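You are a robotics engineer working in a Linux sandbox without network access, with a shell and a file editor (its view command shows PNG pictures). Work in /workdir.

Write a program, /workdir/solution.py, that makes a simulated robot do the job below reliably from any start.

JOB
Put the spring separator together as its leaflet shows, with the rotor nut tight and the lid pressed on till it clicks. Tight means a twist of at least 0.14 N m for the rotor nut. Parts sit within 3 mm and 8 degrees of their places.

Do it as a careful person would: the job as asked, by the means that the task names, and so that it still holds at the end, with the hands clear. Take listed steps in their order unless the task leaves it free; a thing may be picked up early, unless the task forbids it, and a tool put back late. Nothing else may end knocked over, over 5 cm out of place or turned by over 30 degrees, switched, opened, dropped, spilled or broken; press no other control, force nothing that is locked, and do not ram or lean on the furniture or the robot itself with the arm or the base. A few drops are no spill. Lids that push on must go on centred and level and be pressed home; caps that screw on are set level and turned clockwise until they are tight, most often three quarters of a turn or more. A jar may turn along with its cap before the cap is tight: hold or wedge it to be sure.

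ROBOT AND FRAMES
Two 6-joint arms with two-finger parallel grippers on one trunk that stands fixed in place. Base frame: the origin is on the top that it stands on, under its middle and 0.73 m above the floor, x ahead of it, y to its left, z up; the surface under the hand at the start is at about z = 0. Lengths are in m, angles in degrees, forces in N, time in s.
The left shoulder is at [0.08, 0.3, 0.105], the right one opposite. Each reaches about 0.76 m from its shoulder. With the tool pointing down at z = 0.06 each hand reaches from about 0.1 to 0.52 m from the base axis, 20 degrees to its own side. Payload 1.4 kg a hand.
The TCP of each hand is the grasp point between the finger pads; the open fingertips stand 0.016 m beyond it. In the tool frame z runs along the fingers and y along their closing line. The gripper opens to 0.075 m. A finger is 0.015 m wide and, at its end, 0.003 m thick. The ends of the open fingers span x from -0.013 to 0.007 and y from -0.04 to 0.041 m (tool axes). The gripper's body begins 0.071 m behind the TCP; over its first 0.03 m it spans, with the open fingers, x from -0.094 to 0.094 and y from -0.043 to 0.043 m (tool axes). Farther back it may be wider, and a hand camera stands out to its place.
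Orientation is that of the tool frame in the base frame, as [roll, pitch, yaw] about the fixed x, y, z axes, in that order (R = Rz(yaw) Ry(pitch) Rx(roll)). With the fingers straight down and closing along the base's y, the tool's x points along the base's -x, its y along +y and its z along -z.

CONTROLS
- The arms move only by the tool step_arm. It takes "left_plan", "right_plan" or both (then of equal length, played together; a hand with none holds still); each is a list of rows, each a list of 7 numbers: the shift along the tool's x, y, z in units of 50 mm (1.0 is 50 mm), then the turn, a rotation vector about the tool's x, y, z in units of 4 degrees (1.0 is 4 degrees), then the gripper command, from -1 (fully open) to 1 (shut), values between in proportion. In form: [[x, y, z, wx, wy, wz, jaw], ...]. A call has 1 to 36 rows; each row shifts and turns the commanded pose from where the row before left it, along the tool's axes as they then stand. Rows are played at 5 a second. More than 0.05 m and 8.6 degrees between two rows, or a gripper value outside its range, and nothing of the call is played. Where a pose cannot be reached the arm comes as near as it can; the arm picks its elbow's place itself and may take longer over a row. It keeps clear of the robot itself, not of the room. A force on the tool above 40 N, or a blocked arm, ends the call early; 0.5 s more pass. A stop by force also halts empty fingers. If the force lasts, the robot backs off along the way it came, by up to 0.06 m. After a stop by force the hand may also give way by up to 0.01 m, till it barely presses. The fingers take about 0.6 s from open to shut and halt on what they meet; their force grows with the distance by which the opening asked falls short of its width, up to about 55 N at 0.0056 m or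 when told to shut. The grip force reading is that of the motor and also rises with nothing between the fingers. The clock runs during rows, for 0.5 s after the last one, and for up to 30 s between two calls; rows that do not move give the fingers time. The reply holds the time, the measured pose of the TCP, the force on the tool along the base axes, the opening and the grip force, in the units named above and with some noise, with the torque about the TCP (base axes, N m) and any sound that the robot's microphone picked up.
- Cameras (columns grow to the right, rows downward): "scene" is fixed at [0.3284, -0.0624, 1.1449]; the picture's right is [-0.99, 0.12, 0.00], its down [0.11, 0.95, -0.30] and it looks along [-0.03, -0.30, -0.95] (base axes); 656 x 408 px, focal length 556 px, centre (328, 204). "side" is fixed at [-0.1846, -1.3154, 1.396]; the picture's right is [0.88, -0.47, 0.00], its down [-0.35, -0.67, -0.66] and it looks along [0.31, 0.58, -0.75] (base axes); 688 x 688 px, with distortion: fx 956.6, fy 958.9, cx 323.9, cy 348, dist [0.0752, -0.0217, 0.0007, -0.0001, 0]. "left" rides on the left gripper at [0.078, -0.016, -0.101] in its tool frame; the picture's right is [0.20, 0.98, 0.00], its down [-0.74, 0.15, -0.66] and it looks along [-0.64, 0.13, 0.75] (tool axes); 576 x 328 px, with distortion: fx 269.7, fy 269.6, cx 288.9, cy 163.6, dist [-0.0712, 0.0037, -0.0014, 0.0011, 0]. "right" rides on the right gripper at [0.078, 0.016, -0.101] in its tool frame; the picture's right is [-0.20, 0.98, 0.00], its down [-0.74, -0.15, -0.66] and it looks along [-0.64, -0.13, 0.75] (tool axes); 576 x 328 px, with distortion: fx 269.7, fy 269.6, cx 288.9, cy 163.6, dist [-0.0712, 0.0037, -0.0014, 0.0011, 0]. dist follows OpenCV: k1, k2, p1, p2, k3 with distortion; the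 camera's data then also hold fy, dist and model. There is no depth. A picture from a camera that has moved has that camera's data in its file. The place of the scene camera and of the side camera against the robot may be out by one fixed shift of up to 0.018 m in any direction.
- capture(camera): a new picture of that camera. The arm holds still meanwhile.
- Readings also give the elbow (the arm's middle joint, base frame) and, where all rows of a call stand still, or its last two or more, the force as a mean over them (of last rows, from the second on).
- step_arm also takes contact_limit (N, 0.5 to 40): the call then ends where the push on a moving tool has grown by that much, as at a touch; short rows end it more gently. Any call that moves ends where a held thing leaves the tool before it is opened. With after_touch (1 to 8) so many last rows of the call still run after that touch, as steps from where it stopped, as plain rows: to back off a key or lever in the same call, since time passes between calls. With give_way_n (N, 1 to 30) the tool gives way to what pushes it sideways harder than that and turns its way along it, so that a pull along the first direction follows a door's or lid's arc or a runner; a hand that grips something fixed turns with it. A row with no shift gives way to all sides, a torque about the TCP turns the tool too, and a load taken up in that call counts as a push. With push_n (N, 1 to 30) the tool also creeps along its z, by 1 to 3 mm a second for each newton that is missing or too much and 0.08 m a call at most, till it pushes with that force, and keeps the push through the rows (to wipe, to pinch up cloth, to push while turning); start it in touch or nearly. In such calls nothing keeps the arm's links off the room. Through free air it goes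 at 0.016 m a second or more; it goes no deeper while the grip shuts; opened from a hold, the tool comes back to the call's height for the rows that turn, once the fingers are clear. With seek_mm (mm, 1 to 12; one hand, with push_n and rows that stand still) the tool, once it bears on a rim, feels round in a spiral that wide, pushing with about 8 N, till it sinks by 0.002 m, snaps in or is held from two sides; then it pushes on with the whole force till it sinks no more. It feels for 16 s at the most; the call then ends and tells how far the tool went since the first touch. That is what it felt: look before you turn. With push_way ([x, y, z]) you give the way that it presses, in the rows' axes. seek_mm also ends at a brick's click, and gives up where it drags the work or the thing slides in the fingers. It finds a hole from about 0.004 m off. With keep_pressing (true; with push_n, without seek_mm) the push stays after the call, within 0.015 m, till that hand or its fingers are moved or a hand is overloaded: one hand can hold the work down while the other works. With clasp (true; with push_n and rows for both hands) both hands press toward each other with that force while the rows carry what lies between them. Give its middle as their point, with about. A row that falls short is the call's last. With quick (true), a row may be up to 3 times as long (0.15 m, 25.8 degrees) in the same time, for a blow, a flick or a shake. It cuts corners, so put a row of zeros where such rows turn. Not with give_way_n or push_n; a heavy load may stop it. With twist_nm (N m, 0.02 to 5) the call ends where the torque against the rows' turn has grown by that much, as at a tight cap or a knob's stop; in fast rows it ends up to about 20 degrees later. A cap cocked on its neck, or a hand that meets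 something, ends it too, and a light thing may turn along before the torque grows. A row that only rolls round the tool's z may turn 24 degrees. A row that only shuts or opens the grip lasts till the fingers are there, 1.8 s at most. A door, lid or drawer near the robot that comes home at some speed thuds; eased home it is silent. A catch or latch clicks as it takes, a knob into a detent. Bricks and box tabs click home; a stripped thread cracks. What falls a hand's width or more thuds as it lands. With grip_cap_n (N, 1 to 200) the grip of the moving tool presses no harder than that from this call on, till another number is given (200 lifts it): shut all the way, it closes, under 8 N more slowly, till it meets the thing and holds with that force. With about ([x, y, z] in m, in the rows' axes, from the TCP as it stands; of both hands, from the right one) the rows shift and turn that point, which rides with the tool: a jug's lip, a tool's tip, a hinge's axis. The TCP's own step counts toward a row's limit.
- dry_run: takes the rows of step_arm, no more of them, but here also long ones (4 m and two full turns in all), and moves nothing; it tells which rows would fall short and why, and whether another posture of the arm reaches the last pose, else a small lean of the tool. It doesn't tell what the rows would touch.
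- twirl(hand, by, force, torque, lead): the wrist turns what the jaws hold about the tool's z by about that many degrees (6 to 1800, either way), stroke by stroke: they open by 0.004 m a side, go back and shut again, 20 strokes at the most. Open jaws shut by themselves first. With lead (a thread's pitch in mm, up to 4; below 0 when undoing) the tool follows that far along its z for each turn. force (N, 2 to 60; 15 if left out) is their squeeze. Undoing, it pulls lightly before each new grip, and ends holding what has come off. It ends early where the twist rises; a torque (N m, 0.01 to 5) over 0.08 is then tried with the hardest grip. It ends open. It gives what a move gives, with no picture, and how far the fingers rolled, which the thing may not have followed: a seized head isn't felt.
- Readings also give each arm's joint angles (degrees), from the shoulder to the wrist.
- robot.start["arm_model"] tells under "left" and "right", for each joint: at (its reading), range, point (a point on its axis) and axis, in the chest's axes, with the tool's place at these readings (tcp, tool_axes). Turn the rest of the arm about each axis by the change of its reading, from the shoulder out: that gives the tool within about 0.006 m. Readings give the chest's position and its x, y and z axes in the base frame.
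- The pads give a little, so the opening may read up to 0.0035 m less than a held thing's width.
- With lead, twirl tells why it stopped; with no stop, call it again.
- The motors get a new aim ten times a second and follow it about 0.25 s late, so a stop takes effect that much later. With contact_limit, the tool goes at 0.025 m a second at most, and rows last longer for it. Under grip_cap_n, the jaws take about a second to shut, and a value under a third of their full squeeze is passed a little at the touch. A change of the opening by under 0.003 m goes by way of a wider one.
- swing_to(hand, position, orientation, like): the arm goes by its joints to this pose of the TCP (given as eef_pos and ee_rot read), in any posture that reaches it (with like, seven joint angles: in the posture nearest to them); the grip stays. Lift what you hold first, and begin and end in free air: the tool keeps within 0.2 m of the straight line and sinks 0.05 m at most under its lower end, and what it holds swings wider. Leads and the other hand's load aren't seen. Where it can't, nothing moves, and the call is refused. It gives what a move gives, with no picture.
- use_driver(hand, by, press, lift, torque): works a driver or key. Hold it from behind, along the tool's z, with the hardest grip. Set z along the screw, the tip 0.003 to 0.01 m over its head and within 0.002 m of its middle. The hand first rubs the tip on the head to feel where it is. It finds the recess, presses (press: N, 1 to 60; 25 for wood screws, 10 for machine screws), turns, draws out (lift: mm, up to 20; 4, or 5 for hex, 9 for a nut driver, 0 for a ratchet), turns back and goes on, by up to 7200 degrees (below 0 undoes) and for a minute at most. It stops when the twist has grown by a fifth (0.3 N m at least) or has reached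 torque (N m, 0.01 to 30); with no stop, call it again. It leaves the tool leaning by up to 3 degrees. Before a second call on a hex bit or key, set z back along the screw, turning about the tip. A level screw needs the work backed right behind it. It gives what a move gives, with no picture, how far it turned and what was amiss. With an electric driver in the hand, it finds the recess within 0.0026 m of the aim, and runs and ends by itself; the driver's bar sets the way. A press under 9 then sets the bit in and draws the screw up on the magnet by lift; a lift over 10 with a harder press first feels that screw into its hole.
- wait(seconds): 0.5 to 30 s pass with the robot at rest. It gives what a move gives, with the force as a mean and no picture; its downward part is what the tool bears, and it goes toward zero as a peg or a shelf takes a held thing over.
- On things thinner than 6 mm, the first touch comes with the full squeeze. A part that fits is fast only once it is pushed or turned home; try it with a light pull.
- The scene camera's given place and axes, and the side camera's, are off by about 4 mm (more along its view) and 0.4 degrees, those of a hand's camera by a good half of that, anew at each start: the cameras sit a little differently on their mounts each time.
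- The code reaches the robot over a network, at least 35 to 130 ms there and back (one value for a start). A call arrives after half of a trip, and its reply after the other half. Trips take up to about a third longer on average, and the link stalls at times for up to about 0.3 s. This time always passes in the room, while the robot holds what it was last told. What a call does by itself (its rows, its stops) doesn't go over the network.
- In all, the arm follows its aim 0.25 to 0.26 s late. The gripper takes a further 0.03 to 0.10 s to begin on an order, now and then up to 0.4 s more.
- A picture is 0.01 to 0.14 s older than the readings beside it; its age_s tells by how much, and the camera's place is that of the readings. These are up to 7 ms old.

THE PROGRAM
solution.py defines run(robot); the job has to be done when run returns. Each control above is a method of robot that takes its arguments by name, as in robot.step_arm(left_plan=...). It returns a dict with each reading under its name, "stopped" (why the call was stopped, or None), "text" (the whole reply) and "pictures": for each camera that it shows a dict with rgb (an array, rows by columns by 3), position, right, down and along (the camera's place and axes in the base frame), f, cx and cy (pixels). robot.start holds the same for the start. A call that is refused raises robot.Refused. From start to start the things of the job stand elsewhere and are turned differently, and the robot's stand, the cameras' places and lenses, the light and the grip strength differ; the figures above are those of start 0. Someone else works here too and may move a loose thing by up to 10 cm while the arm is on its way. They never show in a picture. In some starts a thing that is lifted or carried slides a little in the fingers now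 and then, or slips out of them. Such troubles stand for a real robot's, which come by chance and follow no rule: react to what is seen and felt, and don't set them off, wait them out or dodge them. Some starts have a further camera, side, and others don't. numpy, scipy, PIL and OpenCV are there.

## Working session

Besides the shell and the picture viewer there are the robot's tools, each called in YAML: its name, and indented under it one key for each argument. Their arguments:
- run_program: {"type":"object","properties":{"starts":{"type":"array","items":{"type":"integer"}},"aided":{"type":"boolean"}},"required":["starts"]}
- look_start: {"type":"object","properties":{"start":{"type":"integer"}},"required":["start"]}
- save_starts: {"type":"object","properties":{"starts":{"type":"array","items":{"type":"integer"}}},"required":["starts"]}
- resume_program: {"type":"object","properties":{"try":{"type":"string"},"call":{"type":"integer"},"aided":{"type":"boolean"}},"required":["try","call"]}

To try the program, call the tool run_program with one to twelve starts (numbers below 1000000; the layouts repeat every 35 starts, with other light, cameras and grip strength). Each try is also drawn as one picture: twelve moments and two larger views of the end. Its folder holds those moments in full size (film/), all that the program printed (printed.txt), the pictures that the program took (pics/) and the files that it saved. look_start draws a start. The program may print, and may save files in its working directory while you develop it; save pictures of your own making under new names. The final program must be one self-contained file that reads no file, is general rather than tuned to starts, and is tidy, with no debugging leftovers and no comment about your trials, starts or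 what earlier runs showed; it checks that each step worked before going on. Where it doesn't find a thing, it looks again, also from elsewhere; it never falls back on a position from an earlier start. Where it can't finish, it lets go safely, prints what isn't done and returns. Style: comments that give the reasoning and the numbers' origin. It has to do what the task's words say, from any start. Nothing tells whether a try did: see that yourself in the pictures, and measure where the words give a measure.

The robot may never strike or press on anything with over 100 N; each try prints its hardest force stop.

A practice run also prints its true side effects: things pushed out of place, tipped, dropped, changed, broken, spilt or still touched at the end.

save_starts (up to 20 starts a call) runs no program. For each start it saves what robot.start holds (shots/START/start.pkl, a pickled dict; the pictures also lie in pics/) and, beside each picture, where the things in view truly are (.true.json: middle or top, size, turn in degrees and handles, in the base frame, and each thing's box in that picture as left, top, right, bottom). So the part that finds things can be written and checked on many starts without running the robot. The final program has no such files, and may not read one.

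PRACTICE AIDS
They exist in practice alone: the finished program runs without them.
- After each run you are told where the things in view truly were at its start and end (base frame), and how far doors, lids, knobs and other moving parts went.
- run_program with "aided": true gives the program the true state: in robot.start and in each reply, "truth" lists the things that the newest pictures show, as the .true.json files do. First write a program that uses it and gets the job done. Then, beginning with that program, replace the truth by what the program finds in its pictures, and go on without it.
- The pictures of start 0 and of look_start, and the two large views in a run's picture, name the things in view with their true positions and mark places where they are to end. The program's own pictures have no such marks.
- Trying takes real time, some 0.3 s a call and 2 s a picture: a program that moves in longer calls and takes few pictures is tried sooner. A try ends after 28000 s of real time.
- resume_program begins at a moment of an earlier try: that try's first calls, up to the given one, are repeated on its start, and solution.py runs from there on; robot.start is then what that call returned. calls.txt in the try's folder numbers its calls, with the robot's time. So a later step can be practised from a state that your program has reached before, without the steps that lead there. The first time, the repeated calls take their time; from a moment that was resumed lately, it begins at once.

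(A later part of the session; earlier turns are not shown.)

run_program:
  starts: [140,141,142,143,144,145,146,147,148,149,150,151]
  aided: true

```text
start 140: the program ran to its end; ended at 618 s after 378 calls; force stops 0; side effects: none; picture: runs/035_start140/film.png
truly, at the start (base frame, m): catch cup middle [0.354, -0.258, 0.028], turned 173.0 degrees; orange rotor middle [0.219, -0.215, 0.013], turned 24.0 degrees; separator drum middle [0.46, -0.164, 0.031], turned 78.0 degrees; chute gate middle [0.439, -0.363, 0.006], turned -162.0 degrees; feed hopper middle [0.401, -0.587, 0.023], turned -177.0 degrees; rotor nut middle [0.157, -0.422, 0.007], turned 117.0 degrees; drum lid middle [0.188, -0.567, 0.014], turned -117.0 degrees; return spring middle [0.358, 0.338, 0.025], turned 90.0 degrees; press ram middle [0.448, 0.373, 0.045], turned -95.0 degrees; return spring middle [0.343, 0.408, 0.025], turned 160.0 degrees; brass die middle [0.243, 0.173, 0.008], turned -84.0 degrees; hand press leaflet middle [0.632, 0.188, 0.133], turned -90.0 degrees; thumb nut middle [0.373, 0.053, 0.007], turned 90.0 degrees; gate rest middle [0.238, -0.452, 0.007], turned 0.0 degrees; press bridge middle [0.463, 0.018, 0.006], turned -86.0 degrees; palm knob middle [0.283, 0.028, 0.015], turned 90.0 degrees
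truly, at the end (base frame, m): catch cup middle [0.348, -0.479, 0.034], turned -68.0 degrees; orange rotor middle [0.348, -0.382, 0.086], turned -90.0 degrees; separator drum middle [0.349, -0.413, 0.101], turned -89.0 degrees; chute gate middle [0.35, -0.45, 0.118], turned -90.0 degrees; feed hopper middle [0.349, -0.381, 0.16], turned -162.0 degrees; rotor nut middle [0.348, -0.382, 0.106], turned -84.0 degrees; drum lid middle [0.348, -0.381, 0.139], turned -72.0 degrees; return spring middle [0.358, 0.338, 0.025], turned 90.0 degrees; brass die middle [0.243, 0.173, 0.008], turned -84.0 degrees; return spring middle [0.343, 0.408, 0.025], turned 160.0 degrees; gate rest middle [0.238, -0.452, 0.007], turned 0.0 degrees; press ram middle [0.448, 0.373, 0.045], turned -95.0 degrees; palm knob middle [0.283, 0.028, 0.015], turned 90.0 degrees; thumb nut middle [0.373, 0.053, 0.007], turned 90.0 degrees; thumb nut middle [0.383, -0.017, 0.007], turned 90.0 degrees; press bridge middle [0.463, 0.018, 0.006], turned -86.0 degrees
Setback: the rotor nut is not where it was
The separator is put together.
calls 378 real 889 cpu 68 rss 221

start 141: the program ran to its end; ended at 622 s after 390 calls; force stops 0; side effects: none; picture: runs/035_start141/film.png
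truly, at the start (base frame, m): catch cup middle [0.156, -0.158, 0.028], turned 48.0 degrees; orange rotor middle [0.256, 0.063, 0.013], turned 178.0 degrees; separator drum middle [0.467, 0.084, 0.031], turned -83.0 degrees; chute gate middle [0.373, -0.339, 0.006], turned 25.0 degrees; feed hopper middle [0.259, -0.026, 0.023], turned 7.0 degrees; rotor nut middle [0.432, -0.107, 0.007], turned 65.0 degrees; drum lid middle [0.227, -0.314, 0.014], turned -36.0 degrees; thumb nut middle [0.383, 0.283, 0.007], turned 90.0 degrees; thumb nut middle [0.373, 0.353, 0.007], turned 90.0 degrees; press bridge middle [0.463, 0.318, 0.006], turned -86.0 degrees; palm knob middle [0.283, 0.328, 0.015], turned 90.0 degrees; gate rest middle [0.238, -0.152, 0.007], turned 0.0 degrees; brass die middle [0.243, 0.473, 0.008], turned -84.0 degrees; spring separator leaflet middle [0.632, -0.122, 0.133], turned -90.0 degrees; hand press leaflet middle [0.632, 0.488, 0.133], turned -90.0 degrees; press ram middle [0.448, 0.673, 0.045], turned -95.0 degrees
truly, at the end (base frame, m): catch cup middle [0.347, -0.18, 0.034], turned -73.0 degrees; orange rotor middle [0.348, -0.082, 0.086], turned 179.0 degrees; separator drum middle [0.348, -0.113, 0.101], turned -89.0 degrees; chute gate middle [0.349, -0.15, 0.118], turned 90.0 degrees; feed hopper middle [0.348, -0.081, 0.16], turned 52.0 degrees; rotor nut middle [0.348, -0.082, 0.106], turned -125.0 degrees; drum lid middle [0.348, -0.081, 0.139], turned -66.0 degrees; brass die middle [0.243, 0.473, 0.008], turned -84.0 degrees; palm knob middle [0.283, 0.328, 0.015], turned 90.0 degrees; thumb nut middle [0.373, 0.353, 0.007], turned 90.0 degrees; press ram middle [0.448, 0.673, 0.045], turned -95.0 degrees; thumb nut middle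 [0.383, 0.283, 0.007], turned 90.0 degrees
Setback: there is no way to grasp the chute gate
The separator is put together.
calls 390 real 899 cpu 84 rss 253

start 142: the program ran to its end; ended at 1332 s after 901 calls; force stops 0; side effects: ss nut is still touched; picture: runs/035_start142/film.png
truly, at the start (base frame, m): catch cup middle [0.431, -0.157, 0.028], turned -112.0 degrees; orange rotor middle [0.221, 0.039, 0.013], turned -125.0 degrees; separator drum middle [0.355, 0.103, 0.031], turned 101.0 degrees; chute gate middle [0.437, -0.27, 0.006], turned -15.0 degrees; feed hopper middle [0.115, -0.133, 0.023], turned 135.0 degrees; rotor nut middle [0.25, -0.267, 0.007], turned 15.0 degrees; drum lid middle [0.338, -0.307, 0.014], turned -65.0 degrees; thumb nut middle [0.383, 0.283, 0.007], turned 90.0 degrees; thumb nut middle [0.373, 0.353, 0.007], turned 90.0 degrees; press bridge middle [0.463, 0.318, 0.006], turned -86.0 degrees; palm knob middle [0.283, 0.328, 0.015], turned 90.0 degrees; gate rest middle [0.238, -0.152, 0.007], turned 0.0 degrees; brass die middle [0.243, 0.473, 0.008], turned -84.0 degrees; spring separator leaflet middle [0.632, -0.122, 0.133], turned -90.0 degrees; hand press leaflet middle [0.632, 0.488, 0.133], turned -90.0 degrees; return spring middle [0.358, 0.638, 0.025], turned 90.0 degrees
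truly, at the end (base frame, m): catch cup middle [0.348, -0.18, 0.034], turned -126.0 degrees; orange rotor middle [0.348, -0.082, 0.086], turned -98.0 degrees; separator drum middle [0.355, 0.103, 0.031], turned 101.0 degrees; chute gate middle [0.437, -0.27, 0.006], turned -15.0 degrees; feed hopper middle [0.115, -0.133, 0.023], turned 135.0 degrees; rotor nut middle [0.348, -0.082, 0.106], turned -84.0 degrees; drum lid middle [0.338, -0.307, 0.014], turned -65.0 degrees; gate rest middle [0.238, -0.152, 0.007], turned 0.0 degrees; brass die middle [0.243, 0.473, 0.008], turned -84.0 degrees; spring separator leaflet middle [0.632, -0.122, 0.133], turned -90.0 degrees; return spring middle [0.358, 0.638, 0.025], turned 90.0 degrees; return spring middle [0.343, 0.708, 0.025], turned 160.0 degrees; palm knob middle [0.283, 0.328, 0.015], turned 90.0 degrees; thumb nut middle [0.383, 0.283, 0.007], turned 90.0 degrees; press ram middle [0.448, 0.673, 0.045], turned -95.0 degrees; thumb nut middle [0.373, 0.353, 0.007], turned 90.0 degrees
Setback: the rotor nut slipped out
Setback: the nut does not come tight
Setback: the nut does not come tight
Setback: the nut does not come tight
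~~~~~~~~~~~~~~~~~~~~~~~~~^^^^^^^^^^^^^^^^^^^
  File "solution.py", line 1883, in stroke
    arm.play(path + arm.springs(-2.5 * Z), free=False)
    ~~~~~~~~^^^^^^^^^^^^^^^^^^^^^^^^^^^^^^^^^^^^^^^^^^
  File "solution.py", line 863, in play
    self.read(self.robot.step_arm(**{self.name + '_plan': rows[first:first + 36]}))
              ~~~~~~~~~~~~~~~~~~~^^^^^^^^^^^^^^^^^^^^^^^^^^^^^^^^^^^^^^^^^^^^^^^^^
  File "solution.py", line 2332, in call
    if len(s.calls) > 900: raise KeyboardInterrupt('too long')
                           ^^^^^^^^^^^^^^^^^^^^^^^^^^^^^^^^^^^
KeyboardInterrupt: too long

calls 901 real 1757 cpu 33 rss 221

start 143: the program ran to its end; ended at 550 s after 364 calls; force stops 0; side effects: none; picture: runs/035_start143/film.png
truly, at the start (base frame, m): catch cup middle [0.381, 0.017, 0.028], turned 81.0 degrees; orange rotor middle [0.099, 0.067, 0.013], turned -96.0 degrees; separator drum middle [0.419, 0.175, 0.031], turned -91.0 degrees; chute gate middle [0.132, -0.139, 0.006], turned -16.0 degrees; feed hopper middle [0.402, -0.096, 0.023], turned -55.0 degrees; rotor nut middle [0.344, 0.167, 0.007], turned 58.0 degrees; drum lid middle [0.239, -0.206, 0.014], turned -153.0 degrees; thumb nut middle [0.333, 0.333, 0.007], turned 90.0 degrees; press bridge middle [0.413, 0.368, 0.006], turned -86.0 degrees; thumb nut middle [0.323, 0.403, 0.007], turned 90.0 degrees; palm knob middle [0.233, 0.378, 0.015], turned 90.0 degrees; spring separator leaflet middle [0.582, -0.072, 0.133], turned -90.0 degrees; hand press leaflet middle [0.582, 0.538, 0.133], turned -90.0 degrees; gate rest middle [0.188, -0.102, 0.007], turned 0.0 degrees; brass die middle [0.193, 0.523, 0.008], turned -84.0 degrees; return spring middle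 [0.308, 0.688, 0.025], turned 90.0 degrees
truly, at the end (base frame, m): catch cup middle [0.298, -0.13, 0.034], turned 81.0 degrees; orange rotor middle [0.298, -0.032, 0.086], turned -180.0 degrees; separator drum middle [0.297, -0.063, 0.101], turned -91.0 degrees; chute gate middle [0.297, -0.1, 0.118], turned 90.0 degrees; feed hopper middle [0.298, -0.031, 0.16], turned -71.0 degrees; rotor nut middle [0.298, -0.032, 0.106], turned 146.0 degrees; drum lid middle [0.298, -0.031, 0.139], turned 132.0 degrees; brass die middle [0.193, 0.523, 0.008], turned -84.0 degrees; palm knob middle [0.233, 0.378, 0.015], turned 90.0 degrees; return spring middle [0.308, 0.688, 0.025], turned 90.0 degrees; thumb nut middle [0.323, 0.403, 0.007], turned 90.0 degrees; thumb nut middle [0.333, 0.333, 0.007], turned 90.0 degrees; press ram middle [0.398, 0.723, 0.045], turned -95.0 degrees; press bridge middle [0.413, 0.368, 0.006], turned -86.0 degrees; hand press leaflet middle [0.582, 0.538, 0.133], turned -90.0 degrees
The separator is put together.
calls 364 real 806 cpu 45 rss 207

start 144: the program ran to its end; ended at 598 s after 389 calls; force stops 0; side effects: none; picture: runs/035_start144/film.png
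truly, at the start (base frame, m): catch cup middle [0.48, -0.317, 0.028], turned -151.0 degrees; orange rotor middle [0.174, -0.018, 0.013], turned 113.0 degrees; separator drum middle [0.344, 0.093, 0.031], turned 57.0 degrees; chute gate middle [0.151, -0.218, 0.006], turned -51.0 degrees; feed hopper middle [0.365, -0.32, 0.023], turned -103.0 degrees; rotor nut middle [0.18, -0.111, 0.007], turned -153.0 degrees; drum lid middle [0.251, -0.357, 0.014], turned -93.0 degrees; thumb nut middle [0.383, 0.283, 0.007], turned 90.0 degrees; thumb nut middle [0.373, 0.353, 0.007], turned 90.0 degrees; press bridge middle [0.463, 0.318, 0.006], turned -86.0 degrees; palm knob middle [0.283, 0.328, 0.015], turned 90.0 degrees; gate rest middle [0.238, -0.152, 0.007], turned 0.0 degrees; spring separator leaflet middle [0.632, -0.122, 0.133], turned -90.0 degrees; hand press leaflet middle [0.632, 0.488, 0.133], turned -90.0 degrees; press ram middle [0.448, 0.673, 0.045], turned -95.0 degrees
truly, at the end (base frame, m): catch cup middle [0.349, -0.18, 0.034], turned 28.0 degrees; orange rotor middle [0.348, -0.082, 0.086], turned 0.0 degrees; separator drum middle [0.347, -0.113, 0.101], turned -91.0 degrees; chute gate middle [0.347, -0.148, 0.118], turned 87.0 degrees; feed hopper middle [0.348, -0.081, 0.16], turned -135.0 degrees; rotor nut middle [0.348, -0.082, 0.106], turned -120.0 degrees; drum lid middle [0.348, -0.081, 0.139], turned 11.0 degrees; palm knob middle [0.283, 0.328, 0.015], turned 90.0 degrees; press ram middle [0.448, 0.673, 0.045], turned -95.0 degrees; thumb nut middle [0.373, 0.353, 0.007], turned 90.0 degrees; thumb nut middle [0.383, 0.283, 0.007], turned 90.0 degrees
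The separator is put together.
calls 389 real 869 cpu 46 rss 210

start 145: the program ran to its end; ended at 599 s after 381 calls; force stops 0; side effects: none; picture: runs/035_start145/film.png
truly, at the start (base frame, m): catch cup middle [0.404, -0.128, 0.028], turned -89.0 degrees; orange rotor middle [0.26, 0.055, 0.013], turned 174.0 degrees; separator drum middle [0.412, 0.142, 0.031], turned -96.0 degrees; chute gate middle [0.439, -0.057, 0.006], turned -18.0 degrees; feed hopper middle [0.43, -0.276, 0.023], turned 162.0 degrees; rotor nut middle [0.375, 0.006, 0.007], turned -46.0 degrees; drum lid middle [0.312, -0.275, 0.014], turned 17.0 degrees; thumb nut middle [0.333, 0.333, 0.007], turned 90.0 degrees; press bridge middle [0.413, 0.368, 0.006], turned -86.0 degrees; thumb nut middle [0.323, 0.403, 0.007], turned 90.0 degrees; palm knob middle [0.233, 0.378, 0.015], turned 90.0 degrees; spring separator leaflet middle [0.581, -0.078, 0.133], turned -91.0 degrees; hand press leaflet middle [0.582, 0.538, 0.133], turned -90.0 degrees; gate rest middle [0.188, -0.102, 0.007], turned 0.0 degrees; brass die middle [0.193, 0.523, 0.008], turned -84.0 degrees; return spring middle [0.308, 0.688, 0.025], turned 90.0 degrees
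truly, at the end (base frame, m): catch cup middle [0.298, -0.129, 0.034], turned -89.0 degrees; orange rotor middle [0.298, -0.032, 0.086], turned 179.0 degrees; separator drum middle [0.298, -0.063, 0.101], turned -90.0 degrees; chute gate middle [0.299, -0.098, 0.117], turned 90.0 degrees; feed hopper middle [0.298, -0.03, 0.16], turned 147.0 degrees; rotor nut middle [0.298, -0.032, 0.106], turned 57.0 degrees; drum lid middle [0.298, -0.031, 0.139], turned 107.0 degrees; brass die middle [0.193, 0.523, 0.008], turned -84.0 degrees; return spring middle [0.308, 0.688, 0.025], turned 90.0 degrees; palm knob middle [0.233, 0.378, 0.015], turned 90.0 degrees; return spring middle [0.293, 0.758, 0.025], turned 160.0 degrees; thumb nut middle [0.323, 0.403, 0.007], turned 90.0 degrees; press ram middle [0.398, 0.723, 0.045], turned -95.0 degrees; thumb nut middle [0.333, 0.333, 0.007], turned 90.0 degrees; press bridge middle [0.413, 0.368, 0.006], turned -86.0 degrees
The separator is put together.
calls 381 real 900 cpu 67 rss 211

start 146: the program ran to its end; ended at 690 s after 400 calls; force stops 0; side effects: none; picture: runs/035_start146/film.png
truly, at the start (base frame, m): catch cup middle [0.449, -0.204, 0.028], turned -20.0 degrees; orange rotor middle [0.221, 0.006, 0.013], turned 8.0 degrees; separator drum middle [0.374, 0.102, 0.031], turned 13.0 degrees; chute gate middle [0.138, -0.2, 0.006], turned 32.0 degrees; feed hopper middle [0.471, -0.322, 0.023], turned 93.0 degrees; rotor nut middle [0.237, 0.114, 0.007], turned -104.0 degrees; drum lid middle [0.283, -0.323, 0.014], turned -86.0 degrees; thumb nut middle [0.383, 0.283, 0.007], turned 90.0 degrees; thumb nut middle [0.373, 0.353, 0.007], turned 90.0 degrees; press bridge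 middle [0.463, 0.318, 0.006], turned -86.0 degrees; gate rest middle [0.238, -0.152, 0.007], turned 0.0 degrees; spring separator leaflet middle [0.629, -0.115, 0.133], turned -91.0 degrees; hand press leaflet middle [0.632, 0.488, 0.133], turned -90.0 degrees; press ram middle [0.448, 0.673, 0.045], turned -95.0 degrees
truly, at the end (base frame, m): catch cup middle [0.349, -0.18, 0.034], turned 143.0 degrees; orange rotor middle [0.348, -0.082, 0.086], turned 0.0 degrees; separator drum middle [0.347, -0.113, 0.101], turned -92.0 degrees; chute gate middle [0.346, -0.149, 0.118], turned 88.0 degrees; feed hopper middle [0.348, -0.081, 0.16], turned 76.0 degrees; rotor nut middle [0.348, -0.082, 0.106], turned -107.0 degrees; drum lid middle [0.348, -0.081, 0.139], turned -103.0 degrees; thumb nut middle [0.373, 0.353, 0.007], turned 90.0 degrees; press ram middle [0.448, 0.673, 0.045], turned -95.0 degrees; thumb nut middle [0.383, 0.283, 0.007], turned 90.0 degrees
The separator is put together.
calls 400 real 995 cpu 102 rss 222

start 147: the program ran to its end; ended at 536 s after 347 calls; force stops 0; side effects: none; picture: runs/035_start147/film.png
truly, at the start (base frame, m): catch cup middle [0.427, -0.311, 0.028], turned 81.0 degrees; orange rotor middle [0.205, -0.173, 0.013], turned 9.0 degrees; separator drum middle [0.381, -0.176, 0.031], turned 85.0 degrees; chute gate middle [0.291, -0.255, 0.006], turned 55.0 degrees; feed hopper middle [0.138, -0.543, 0.023], turned -27.0 degrees; rotor nut middle [0.466, -0.112, 0.007], turned -68.0 degrees; drum lid middle [0.351, -0.597, 0.014], turned 68.0 degrees; return spring middle [0.358, 0.338, 0.025], turned 90.0 degrees; press ram middle [0.448, 0.373, 0.045], turned -95.0 degrees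; return spring middle [0.343, 0.408, 0.025], turned 160.0 degrees; brass die middle [0.243, 0.173, 0.008], turned -84.0 degrees; gate rest middle [0.238, -0.452, 0.007], turned 0.0 degrees; hand press leaflet middle [0.632, 0.188, 0.133], turned -90.0 degrees; spring separator leaflet middle [0.623, -0.456, 0.133], turned -92.0 degrees; thumb nut middle [0.373, 0.053, 0.007], turned 90.0 degrees; thumb nut middle [0.383, -0.017, 0.007], turned 90.0 degrees
truly, at the end (base frame, m): catch cup middle [0.348, -0.479, 0.034], turned 50.0 degrees; orange rotor middle [0.348, -0.382, 0.086], turned 0.0 degrees; separator drum middle [0.348, -0.413, 0.101], turned -90.0 degrees; chute gate middle [0.348, -0.448, 0.118], turned -91.0 degrees; feed hopper middle [0.348, -0.381, 0.16], turned 92.0 degrees; rotor nut middle [0.348, -0.382, 0.106], turned -76.0 degrees; drum lid middle [0.348, -0.381, 0.139], turned 83.0 degrees; return spring middle [0.358, 0.338, 0.025], turned 90.0 degrees; brass die middle [0.243, 0.173, 0.008], turned -84.0 degrees; return spring middle [0.343, 0.408, 0.025], turned 160.0 degrees; press ram middle [0.448, 0.373, 0.045], turned -95.0 degrees; gate rest middle [0.238, -0.452, 0.007], turned 0.0 degrees; palm knob middle [0.283, 0.028, 0.015], turned 90.0 degrees; thumb nut middle [0.373, 0.053, 0.007], turned 90.0 degrees; thumb nut middle [0.383, -0.017, 0.007], turned 90.0 degrees; press bridge middle [0.463, 0.018, 0.006], turned -86.0 degrees
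The separator is put together.
calls 347 real 780 cpu 47 rss 209

start 148: the program ran to its end; ended at 548 s after 357 calls; force stops 0; side effects: none; picture: runs/035_start148/film.png
truly, at the start (base frame, m): catch cup middle [0.375, -0.107, 0.028], turned 25.0 degrees; orange rotor middle [0.189, 0.127, 0.013], turned 70.0 degrees; separator drum middle [0.386, 0.116, 0.031], turned -117.0 degrees; chute gate middle [0.431, -0.227, 0.006], turned 89.0 degrees; feed hopper middle [0.074, -0.13, 0.023], turned 159.0 degrees; rotor nut middle [0.216, 0.031, 0.007], turned -33.0 degrees; drum lid middle [0.265, -0.262, 0.014], turned -90.0 degrees; thumb nut middle [0.333, 0.333, 0.007], turned 90.0 degrees; press bridge middle [0.413, 0.368, 0.006], turned -86.0 degrees; thumb nut middle [0.323, 0.403, 0.007], turned 90.0 degrees; palm knob middle [0.233, 0.378, 0.015], turned 90.0 degrees; spring separator leaflet middle [0.582, -0.072, 0.133], turned -90.0 degrees; hand press leaflet middle [0.582, 0.538, 0.133], turned -90.0 degrees; gate rest middle [0.188, -0.102, 0.007], turned 0.0 degrees; brass die middle [0.193, 0.523, 0.008], turned -84.0 degrees; return spring middle [0.308, 0.688, 0.025], turned 90.0 degrees
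truly, at the end (base frame, m): catch cup middle [0.298, -0.129, 0.034], turned 40.0 degrees; orange rotor middle [0.298, -0.032, 0.086], turned 2.0 degrees; separator drum middle [0.299, -0.064, 0.101], turned -90.0 degrees; chute gate middle [0.298, -0.1, 0.118], turned 90.0 degrees; feed hopper middle [0.299, -0.033, 0.16], turned 175.0 degrees; rotor nut middle [0.298, -0.032, 0.106], turned 59.0 degrees; drum lid middle [0.299, -0.032, 0.139], turned -15.0 degrees; brass die middle [0.193, 0.523, 0.008], turned -84.0 degrees; return spring middle [0.308, 0.688, 0.025], turned 90.0 degrees; palm knob middle [0.233, 0.378, 0.015], turned 90.0 degrees; return spring middle [0.293, 0.758, 0.025], turned 160.0 degrees; thumb nut middle [0.323, 0.403, 0.007], turned 90.0 degrees; press ram middle [0.398, 0.723, 0.045], turned -95.0 degrees; thumb nut middle [0.333, 0.333, 0.007], turned 90.0 degrees; press bridge middle [0.413, 0.368, 0.006], turned -86.0 degrees; hand press leaflet middle [0.582, 0.538, 0.133], turned -90.0 degrees
The separator is put together.
calls 357 real 784 cpu 35 rss 203

start 149: the program ran to its end; ended at 675 s after 415 calls; force stops 0; side effects: none; picture: runs/035_start149/film.png
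truly, at the start (base frame, m): catch cup middle [0.321, -0.253, 0.028], turned -46.0 degrees; orange rotor middle [0.182, 0.175, 0.013], turned -94.0 degrees; separator drum middle [0.387, 0.064, 0.031], turned -1.0 degrees; chute gate middle [0.42, -0.022, 0.006], turned -150.0 degrees; feed hopper middle [0.118, 0.041, 0.023], turned 135.0 degrees; rotor nut middle [0.358, 0.146, 0.007], turned 141.0 degrees; drum lid middle [0.18, -0.199, 0.014], turned 129.0 degrees; thumb nut middle [0.333, 0.333, 0.007], turned 90.0 degrees; press bridge middle [0.413, 0.368, 0.006], turned -86.0 degrees; thumb nut middle [0.323, 0.403, 0.007], turned 90.0 degrees; palm knob middle [0.233, 0.378, 0.015], turned 90.0 degrees; spring separator leaflet middle [0.582, -0.072, 0.133], turned -90.0 degrees; hand press leaflet middle [0.582, 0.538, 0.133], turned -90.0 degrees; gate rest middle [0.188, -0.102, 0.007], turned 0.0 degrees; brass die middle [0.193, 0.523, 0.008], turned -84.0 degrees; return spring middle [0.308, 0.688, 0.025], turned 90.0 degrees
truly, at the end (base frame, m): catch cup middle [0.299, -0.13, 0.034], turned 164.0 degrees; orange rotor middle [0.298, -0.032, 0.086], turned -90.0 degrees; separator drum middle [0.299, -0.063, 0.101], turned -89.0 degrees; chute gate middle [0.299, -0.099, 0.118], turned 91.0 degrees; feed hopper middle [0.298, -0.032, 0.16], turned 45.0 degrees; rotor nut middle [0.298, -0.032, 0.106], turned 155.0 degrees; drum lid middle [0.298, -0.031, 0.139], turned -169.0 degrees; brass die middle [0.193, 0.523, 0.008], turned -84.0 degrees; return spring middle [0.308, 0.688, 0.025], turned 90.0 degrees; palm knob middle [0.233, 0.378, 0.015], turned 90.0 degrees; return spring middle [0.293, 0.758, 0.025], turned 160.0 degrees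; thumb nut middle [0.323, 0.403, 0.007], turned 90.0 degrees; thumb nut middle [0.333, 0.333, 0.007], turned 90.0 degrees; press bridge middle [0.413, 0.368, 0.006], turned -86.0 degrees; hand press leaflet middle [0.582, 0.538, 0.133], turned -90.0 degrees
Setback: the rotor nut wants a second look
The separator is put together.
calls 415 real 961 cpu 80 rss 207

start 150: the program ran to its end; ended at 676 s after 413 calls; force stops 0; side effects: none; picture: runs/035_start150/film.png
truly, at the start (base frame, m): catch cup middle [0.198, 0.006, 0.028], turned -39.0 degrees; orange rotor middle [0.209, 0.187, 0.013], turned -139.0 degrees; separator drum middle [0.391, 0.111, 0.031], turned 54.0 degrees; chute gate middle [0.39, -0.009, 0.006], turned 53.0 degrees; feed hopper middle [0.322, -0.279, 0.023], turned -68.0 degrees; rotor nut middle [0.212, 0.091, 0.007], turned -71.0 degrees; drum lid middle [0.198, -0.232, 0.014], turned -113.0 degrees; thumb nut middle [0.333, 0.333, 0.007], turned 90.0 degrees; press bridge middle [0.413, 0.368, 0.006], turned -86.0 degrees; thumb nut middle [0.323, 0.403, 0.007], turned 90.0 degrees; palm knob middle [0.233, 0.378, 0.015], turned 90.0 degrees; spring separator leaflet middle [0.58, -0.08, 0.133], turned -89.0 degrees; hand press leaflet middle [0.582, 0.538, 0.133], turned -90.0 degrees; gate rest middle [0.188, -0.102, 0.007], turned 0.0 degrees; brass die middle [0.193, 0.523, 0.008], turned -84.0 degrees
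truly, at the end (base frame, m): catch cup middle [0.299, -0.13, 0.034], turned 97.0 degrees; orange rotor middle [0.298, -0.032, 0.086], turned 180.0 degrees; separator drum middle [0.298, -0.063, 0.101], turned -89.0 degrees; chute gate middle [0.299, -0.099, 0.118], turned 90.0 degrees; feed hopper middle [0.299, -0.031, 0.16], turned -66.0 degrees; rotor nut middle [0.298, -0.032, 0.106], turned 71.0 degrees; drum lid middle [0.298, -0.031, 0.139], turned -143.0 degrees; brass die middle [0.193, 0.523, 0.008], turned -84.0 degrees; palm knob middle [0.233, 0.378, 0.015], turned 90.0 degrees; thumb nut middle [0.323, 0.403, 0.007], turned 90.0 degrees; thumb nut middle [0.333, 0.333, 0.007], turned 90.0 degrees; press bridge middle [0.413, 0.368, 0.006], turned -86.0 degrees
The separator is put together.
calls 413 real 936 cpu 70 rss 214

start 151: the program ran to its end; ended at 651 s after 373 calls; force stops 0; side effects: none; picture: runs/035_start151/film.png
truly, at the start (base frame, m): catch cup middle [0.311, -0.34, 0.028], turned 161.0 degrees; orange rotor middle [0.234, 0.098, 0.013], turned -109.0 degrees; separator drum middle [0.379, -0.009, 0.031], turned -79.0 degrees; chute gate middle [0.241, -0.12, 0.007], turned 0.0 degrees; feed hopper middle [0.31, -0.228, 0.023], turned 43.0 degrees; rotor nut middle [0.018, -0.163, 0.007], turned -44.0 degrees; drum lid middle [0.096, -0.143, 0.014], turned -6.0 degrees; press bridge middle [0.413, 0.318, 0.006], turned -86.0 degrees; thumb nut middle [0.333, 0.283, 0.007], turned 90.0 degrees; thumb nut middle [0.323, 0.353, 0.007], turned 90.0 degrees; palm knob middle [0.233, 0.328, 0.015], turned 90.0 degrees; spring separator leaflet middle [0.582, -0.122, 0.133], turned -90.0 degrees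; hand press leaflet middle [0.582, 0.488, 0.133], turned -90.0 degrees; gate rest middle [0.188, -0.152, 0.007], turned 0.0 degrees; brass die middle [0.193, 0.473, 0.008], turned -84.0 degrees; press ram middle [0.398, 0.673, 0.045], turned -95.0 degrees
truly, at the end (base frame, m): catch cup middle [0.299, -0.18, 0.034], turned 70.0 degrees; orange rotor middle [0.298, -0.082, 0.086], turned -90.0 degrees; separator drum middle [0.298, -0.113, 0.101], turned -91.0 degrees; chute gate middle [0.297, -0.15, 0.118], turned 89.0 degrees; feed hopper middle [0.299, -0.081, 0.16], turned -121.0 degrees; rotor nut middle [0.298, -0.082, 0.106], turned 38.0 degrees; drum lid middle [0.298, -0.081, 0.139], turned -7.0 degrees; brass die middle [0.193, 0.473, 0.008], turned -84.0 degrees; palm knob middle [0.233, 0.328, 0.015], turned 90.0 degrees; thumb nut middle [0.323, 0.353, 0.007], turned 90.0 degrees; press ram middle [0.398, 0.673, 0.045], turned -95.0 degrees; thumb nut middle [0.333, 0.283, 0.007], turned 90.0 degrees; press bridge middle [0.413, 0.318, 0.006], turned -86.0 degrees; hand press leaflet middle [0.582, 0.488, 0.133], turned -90.0 degrees
Setback: the chute gate cannot be put there as it is held
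The separator is put together.
calls 373 real 960 cpu 87 rss 254
```

```bash
cd /workdir; grep -n "ERRAND\|SETBACK\|^verify\|^square\|^released\|REPLY\|CKPT" runs/035_start142/log.txt | cut -c1-200 | head -60; ls runs/035_start142; grep -n "self.log\|log(" src/p8_work.py | cut -c1-220
```

```text
41:CKPT 2 rss 205 cpu 8
67:ERRAND right catch cup seat w 55 gap 71 down 0.99 cam 146 t 42.7
105:released catch cup [-0.53 -0.41  0.15 -0.09  0.07  0.  ]
106:CKPT 52 rss 205 cpu 13
107:ERRAND right rotor seat w 20 gap 36 down 0.97 cam 105 t 94.6
153:released rotor [ 0.59  0.05 -0.34  0.14  0.12  0.18]
154:CKPT 88 rss 205 cpu 17
155:ERRAND right rotor nut seat w 24.2 gap 40.2 down 0.97 cam 97 t 142.5
164:REPLY stopped in row 9 (right hand): the held thing left the tool; the commanded pose is now the measured one {'heard': 'thud', 'stopped in row 9 (right hand)': 'the held thing left the tool; the 
165:SETBACK the rotor nut slipped out 
166:CKPT 101 rss 205 cpu 19
178:CKPT 104 rss 221 cpu 20
179:ERRAND right rotor nut seat w 24.2 gap 40.2 down 0.97 cam 97 t 166.7
188:CKPT 106 rss 221 cpu 22
189:ERRAND right rotor nut seat w 24.2 gap 40.2 down 0.97 cam 96 t 173.1
232:released rotor nut [ 0.23  0.03  1.84 -0.   -0.   -0.  ]
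236:verify rotor nut True [ 0.13 -1.78  1.31  0.24 -0.02  0.  ]
237:CKPT 146 rss 221 cpu 26
379:SETBACK the nut does not come tight 
380:CKPT 374 rss 221 cpu 28
522:SETBACK the nut does not come tight 
523:CKPT 603 rss 221 cpu 30
665:SETBACK the nut does not come tight 
666:CKPT 829 rss 221 cpu 33
calls.txt
ckpt.pkl
fault.txt
film
film.png
log.txt
pics
printed.txt
rec.pkl
solution.py
states.pkl
34:    def log(self, what):
36:        log('   ' + what, self.offset, 'F', arm.force, 'M', arm.torque, 'lag', arm.joints - arm.aim, 'open %.1f' % arm.opening)
46:        self.log('hover %.1f' % height)
69:        self.log('press %.1f' % force)
79:                self.log('rubbed' if rubbing else 'down')
108:                self.log('slot %.1f' % depth)
109:                log('   drum', twist_of(inverse(level) @ drum.pose))
140:            self.log('twist %.0f' % yaw)
270:            log('verify', part.name, bool(seen), part.offset)
306:        log('shut', off, arm.opening, twist_of(inverse(arm.pose) @ tool()))
417:        log('seated', part.name, job.offset)
421:        log('released', part.name, part.offset)
432:        log('tighten', yaws[0], yaws[-1], grasp.pose[2, 2])
453:        log('tightened', twist_of(inverse(nut.place) @ nut.pose))
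466:            log('square', gate.offset, hold and (hold.gap, hold.grasp.pose[2, 2]))
473:                log('pinched', arm.opening, twist_of(inverse(arm.pose) @ gate.place @ tool))
484:        log('ERRAND', arm.name, part.name, *(['shove>'] if isinstance(move, Shove) else ['seat' if move.stop is None else (move.stop[:3, 3].round(), round(move.stop[2, 1], 1)), 'w', move.hold.grasp.width, 'gap', move
540:                log('SETBACK', setback, '' if isinstance(setback, (Setback, world.robot.Refused)) else 'CRASH ' + traceback.format_exc())
557:            log('SETBACK', setback, '' if isinstance(setback, (Setback, robot.Refused)) else 'CRASH ' + traceback.format_exc())
```

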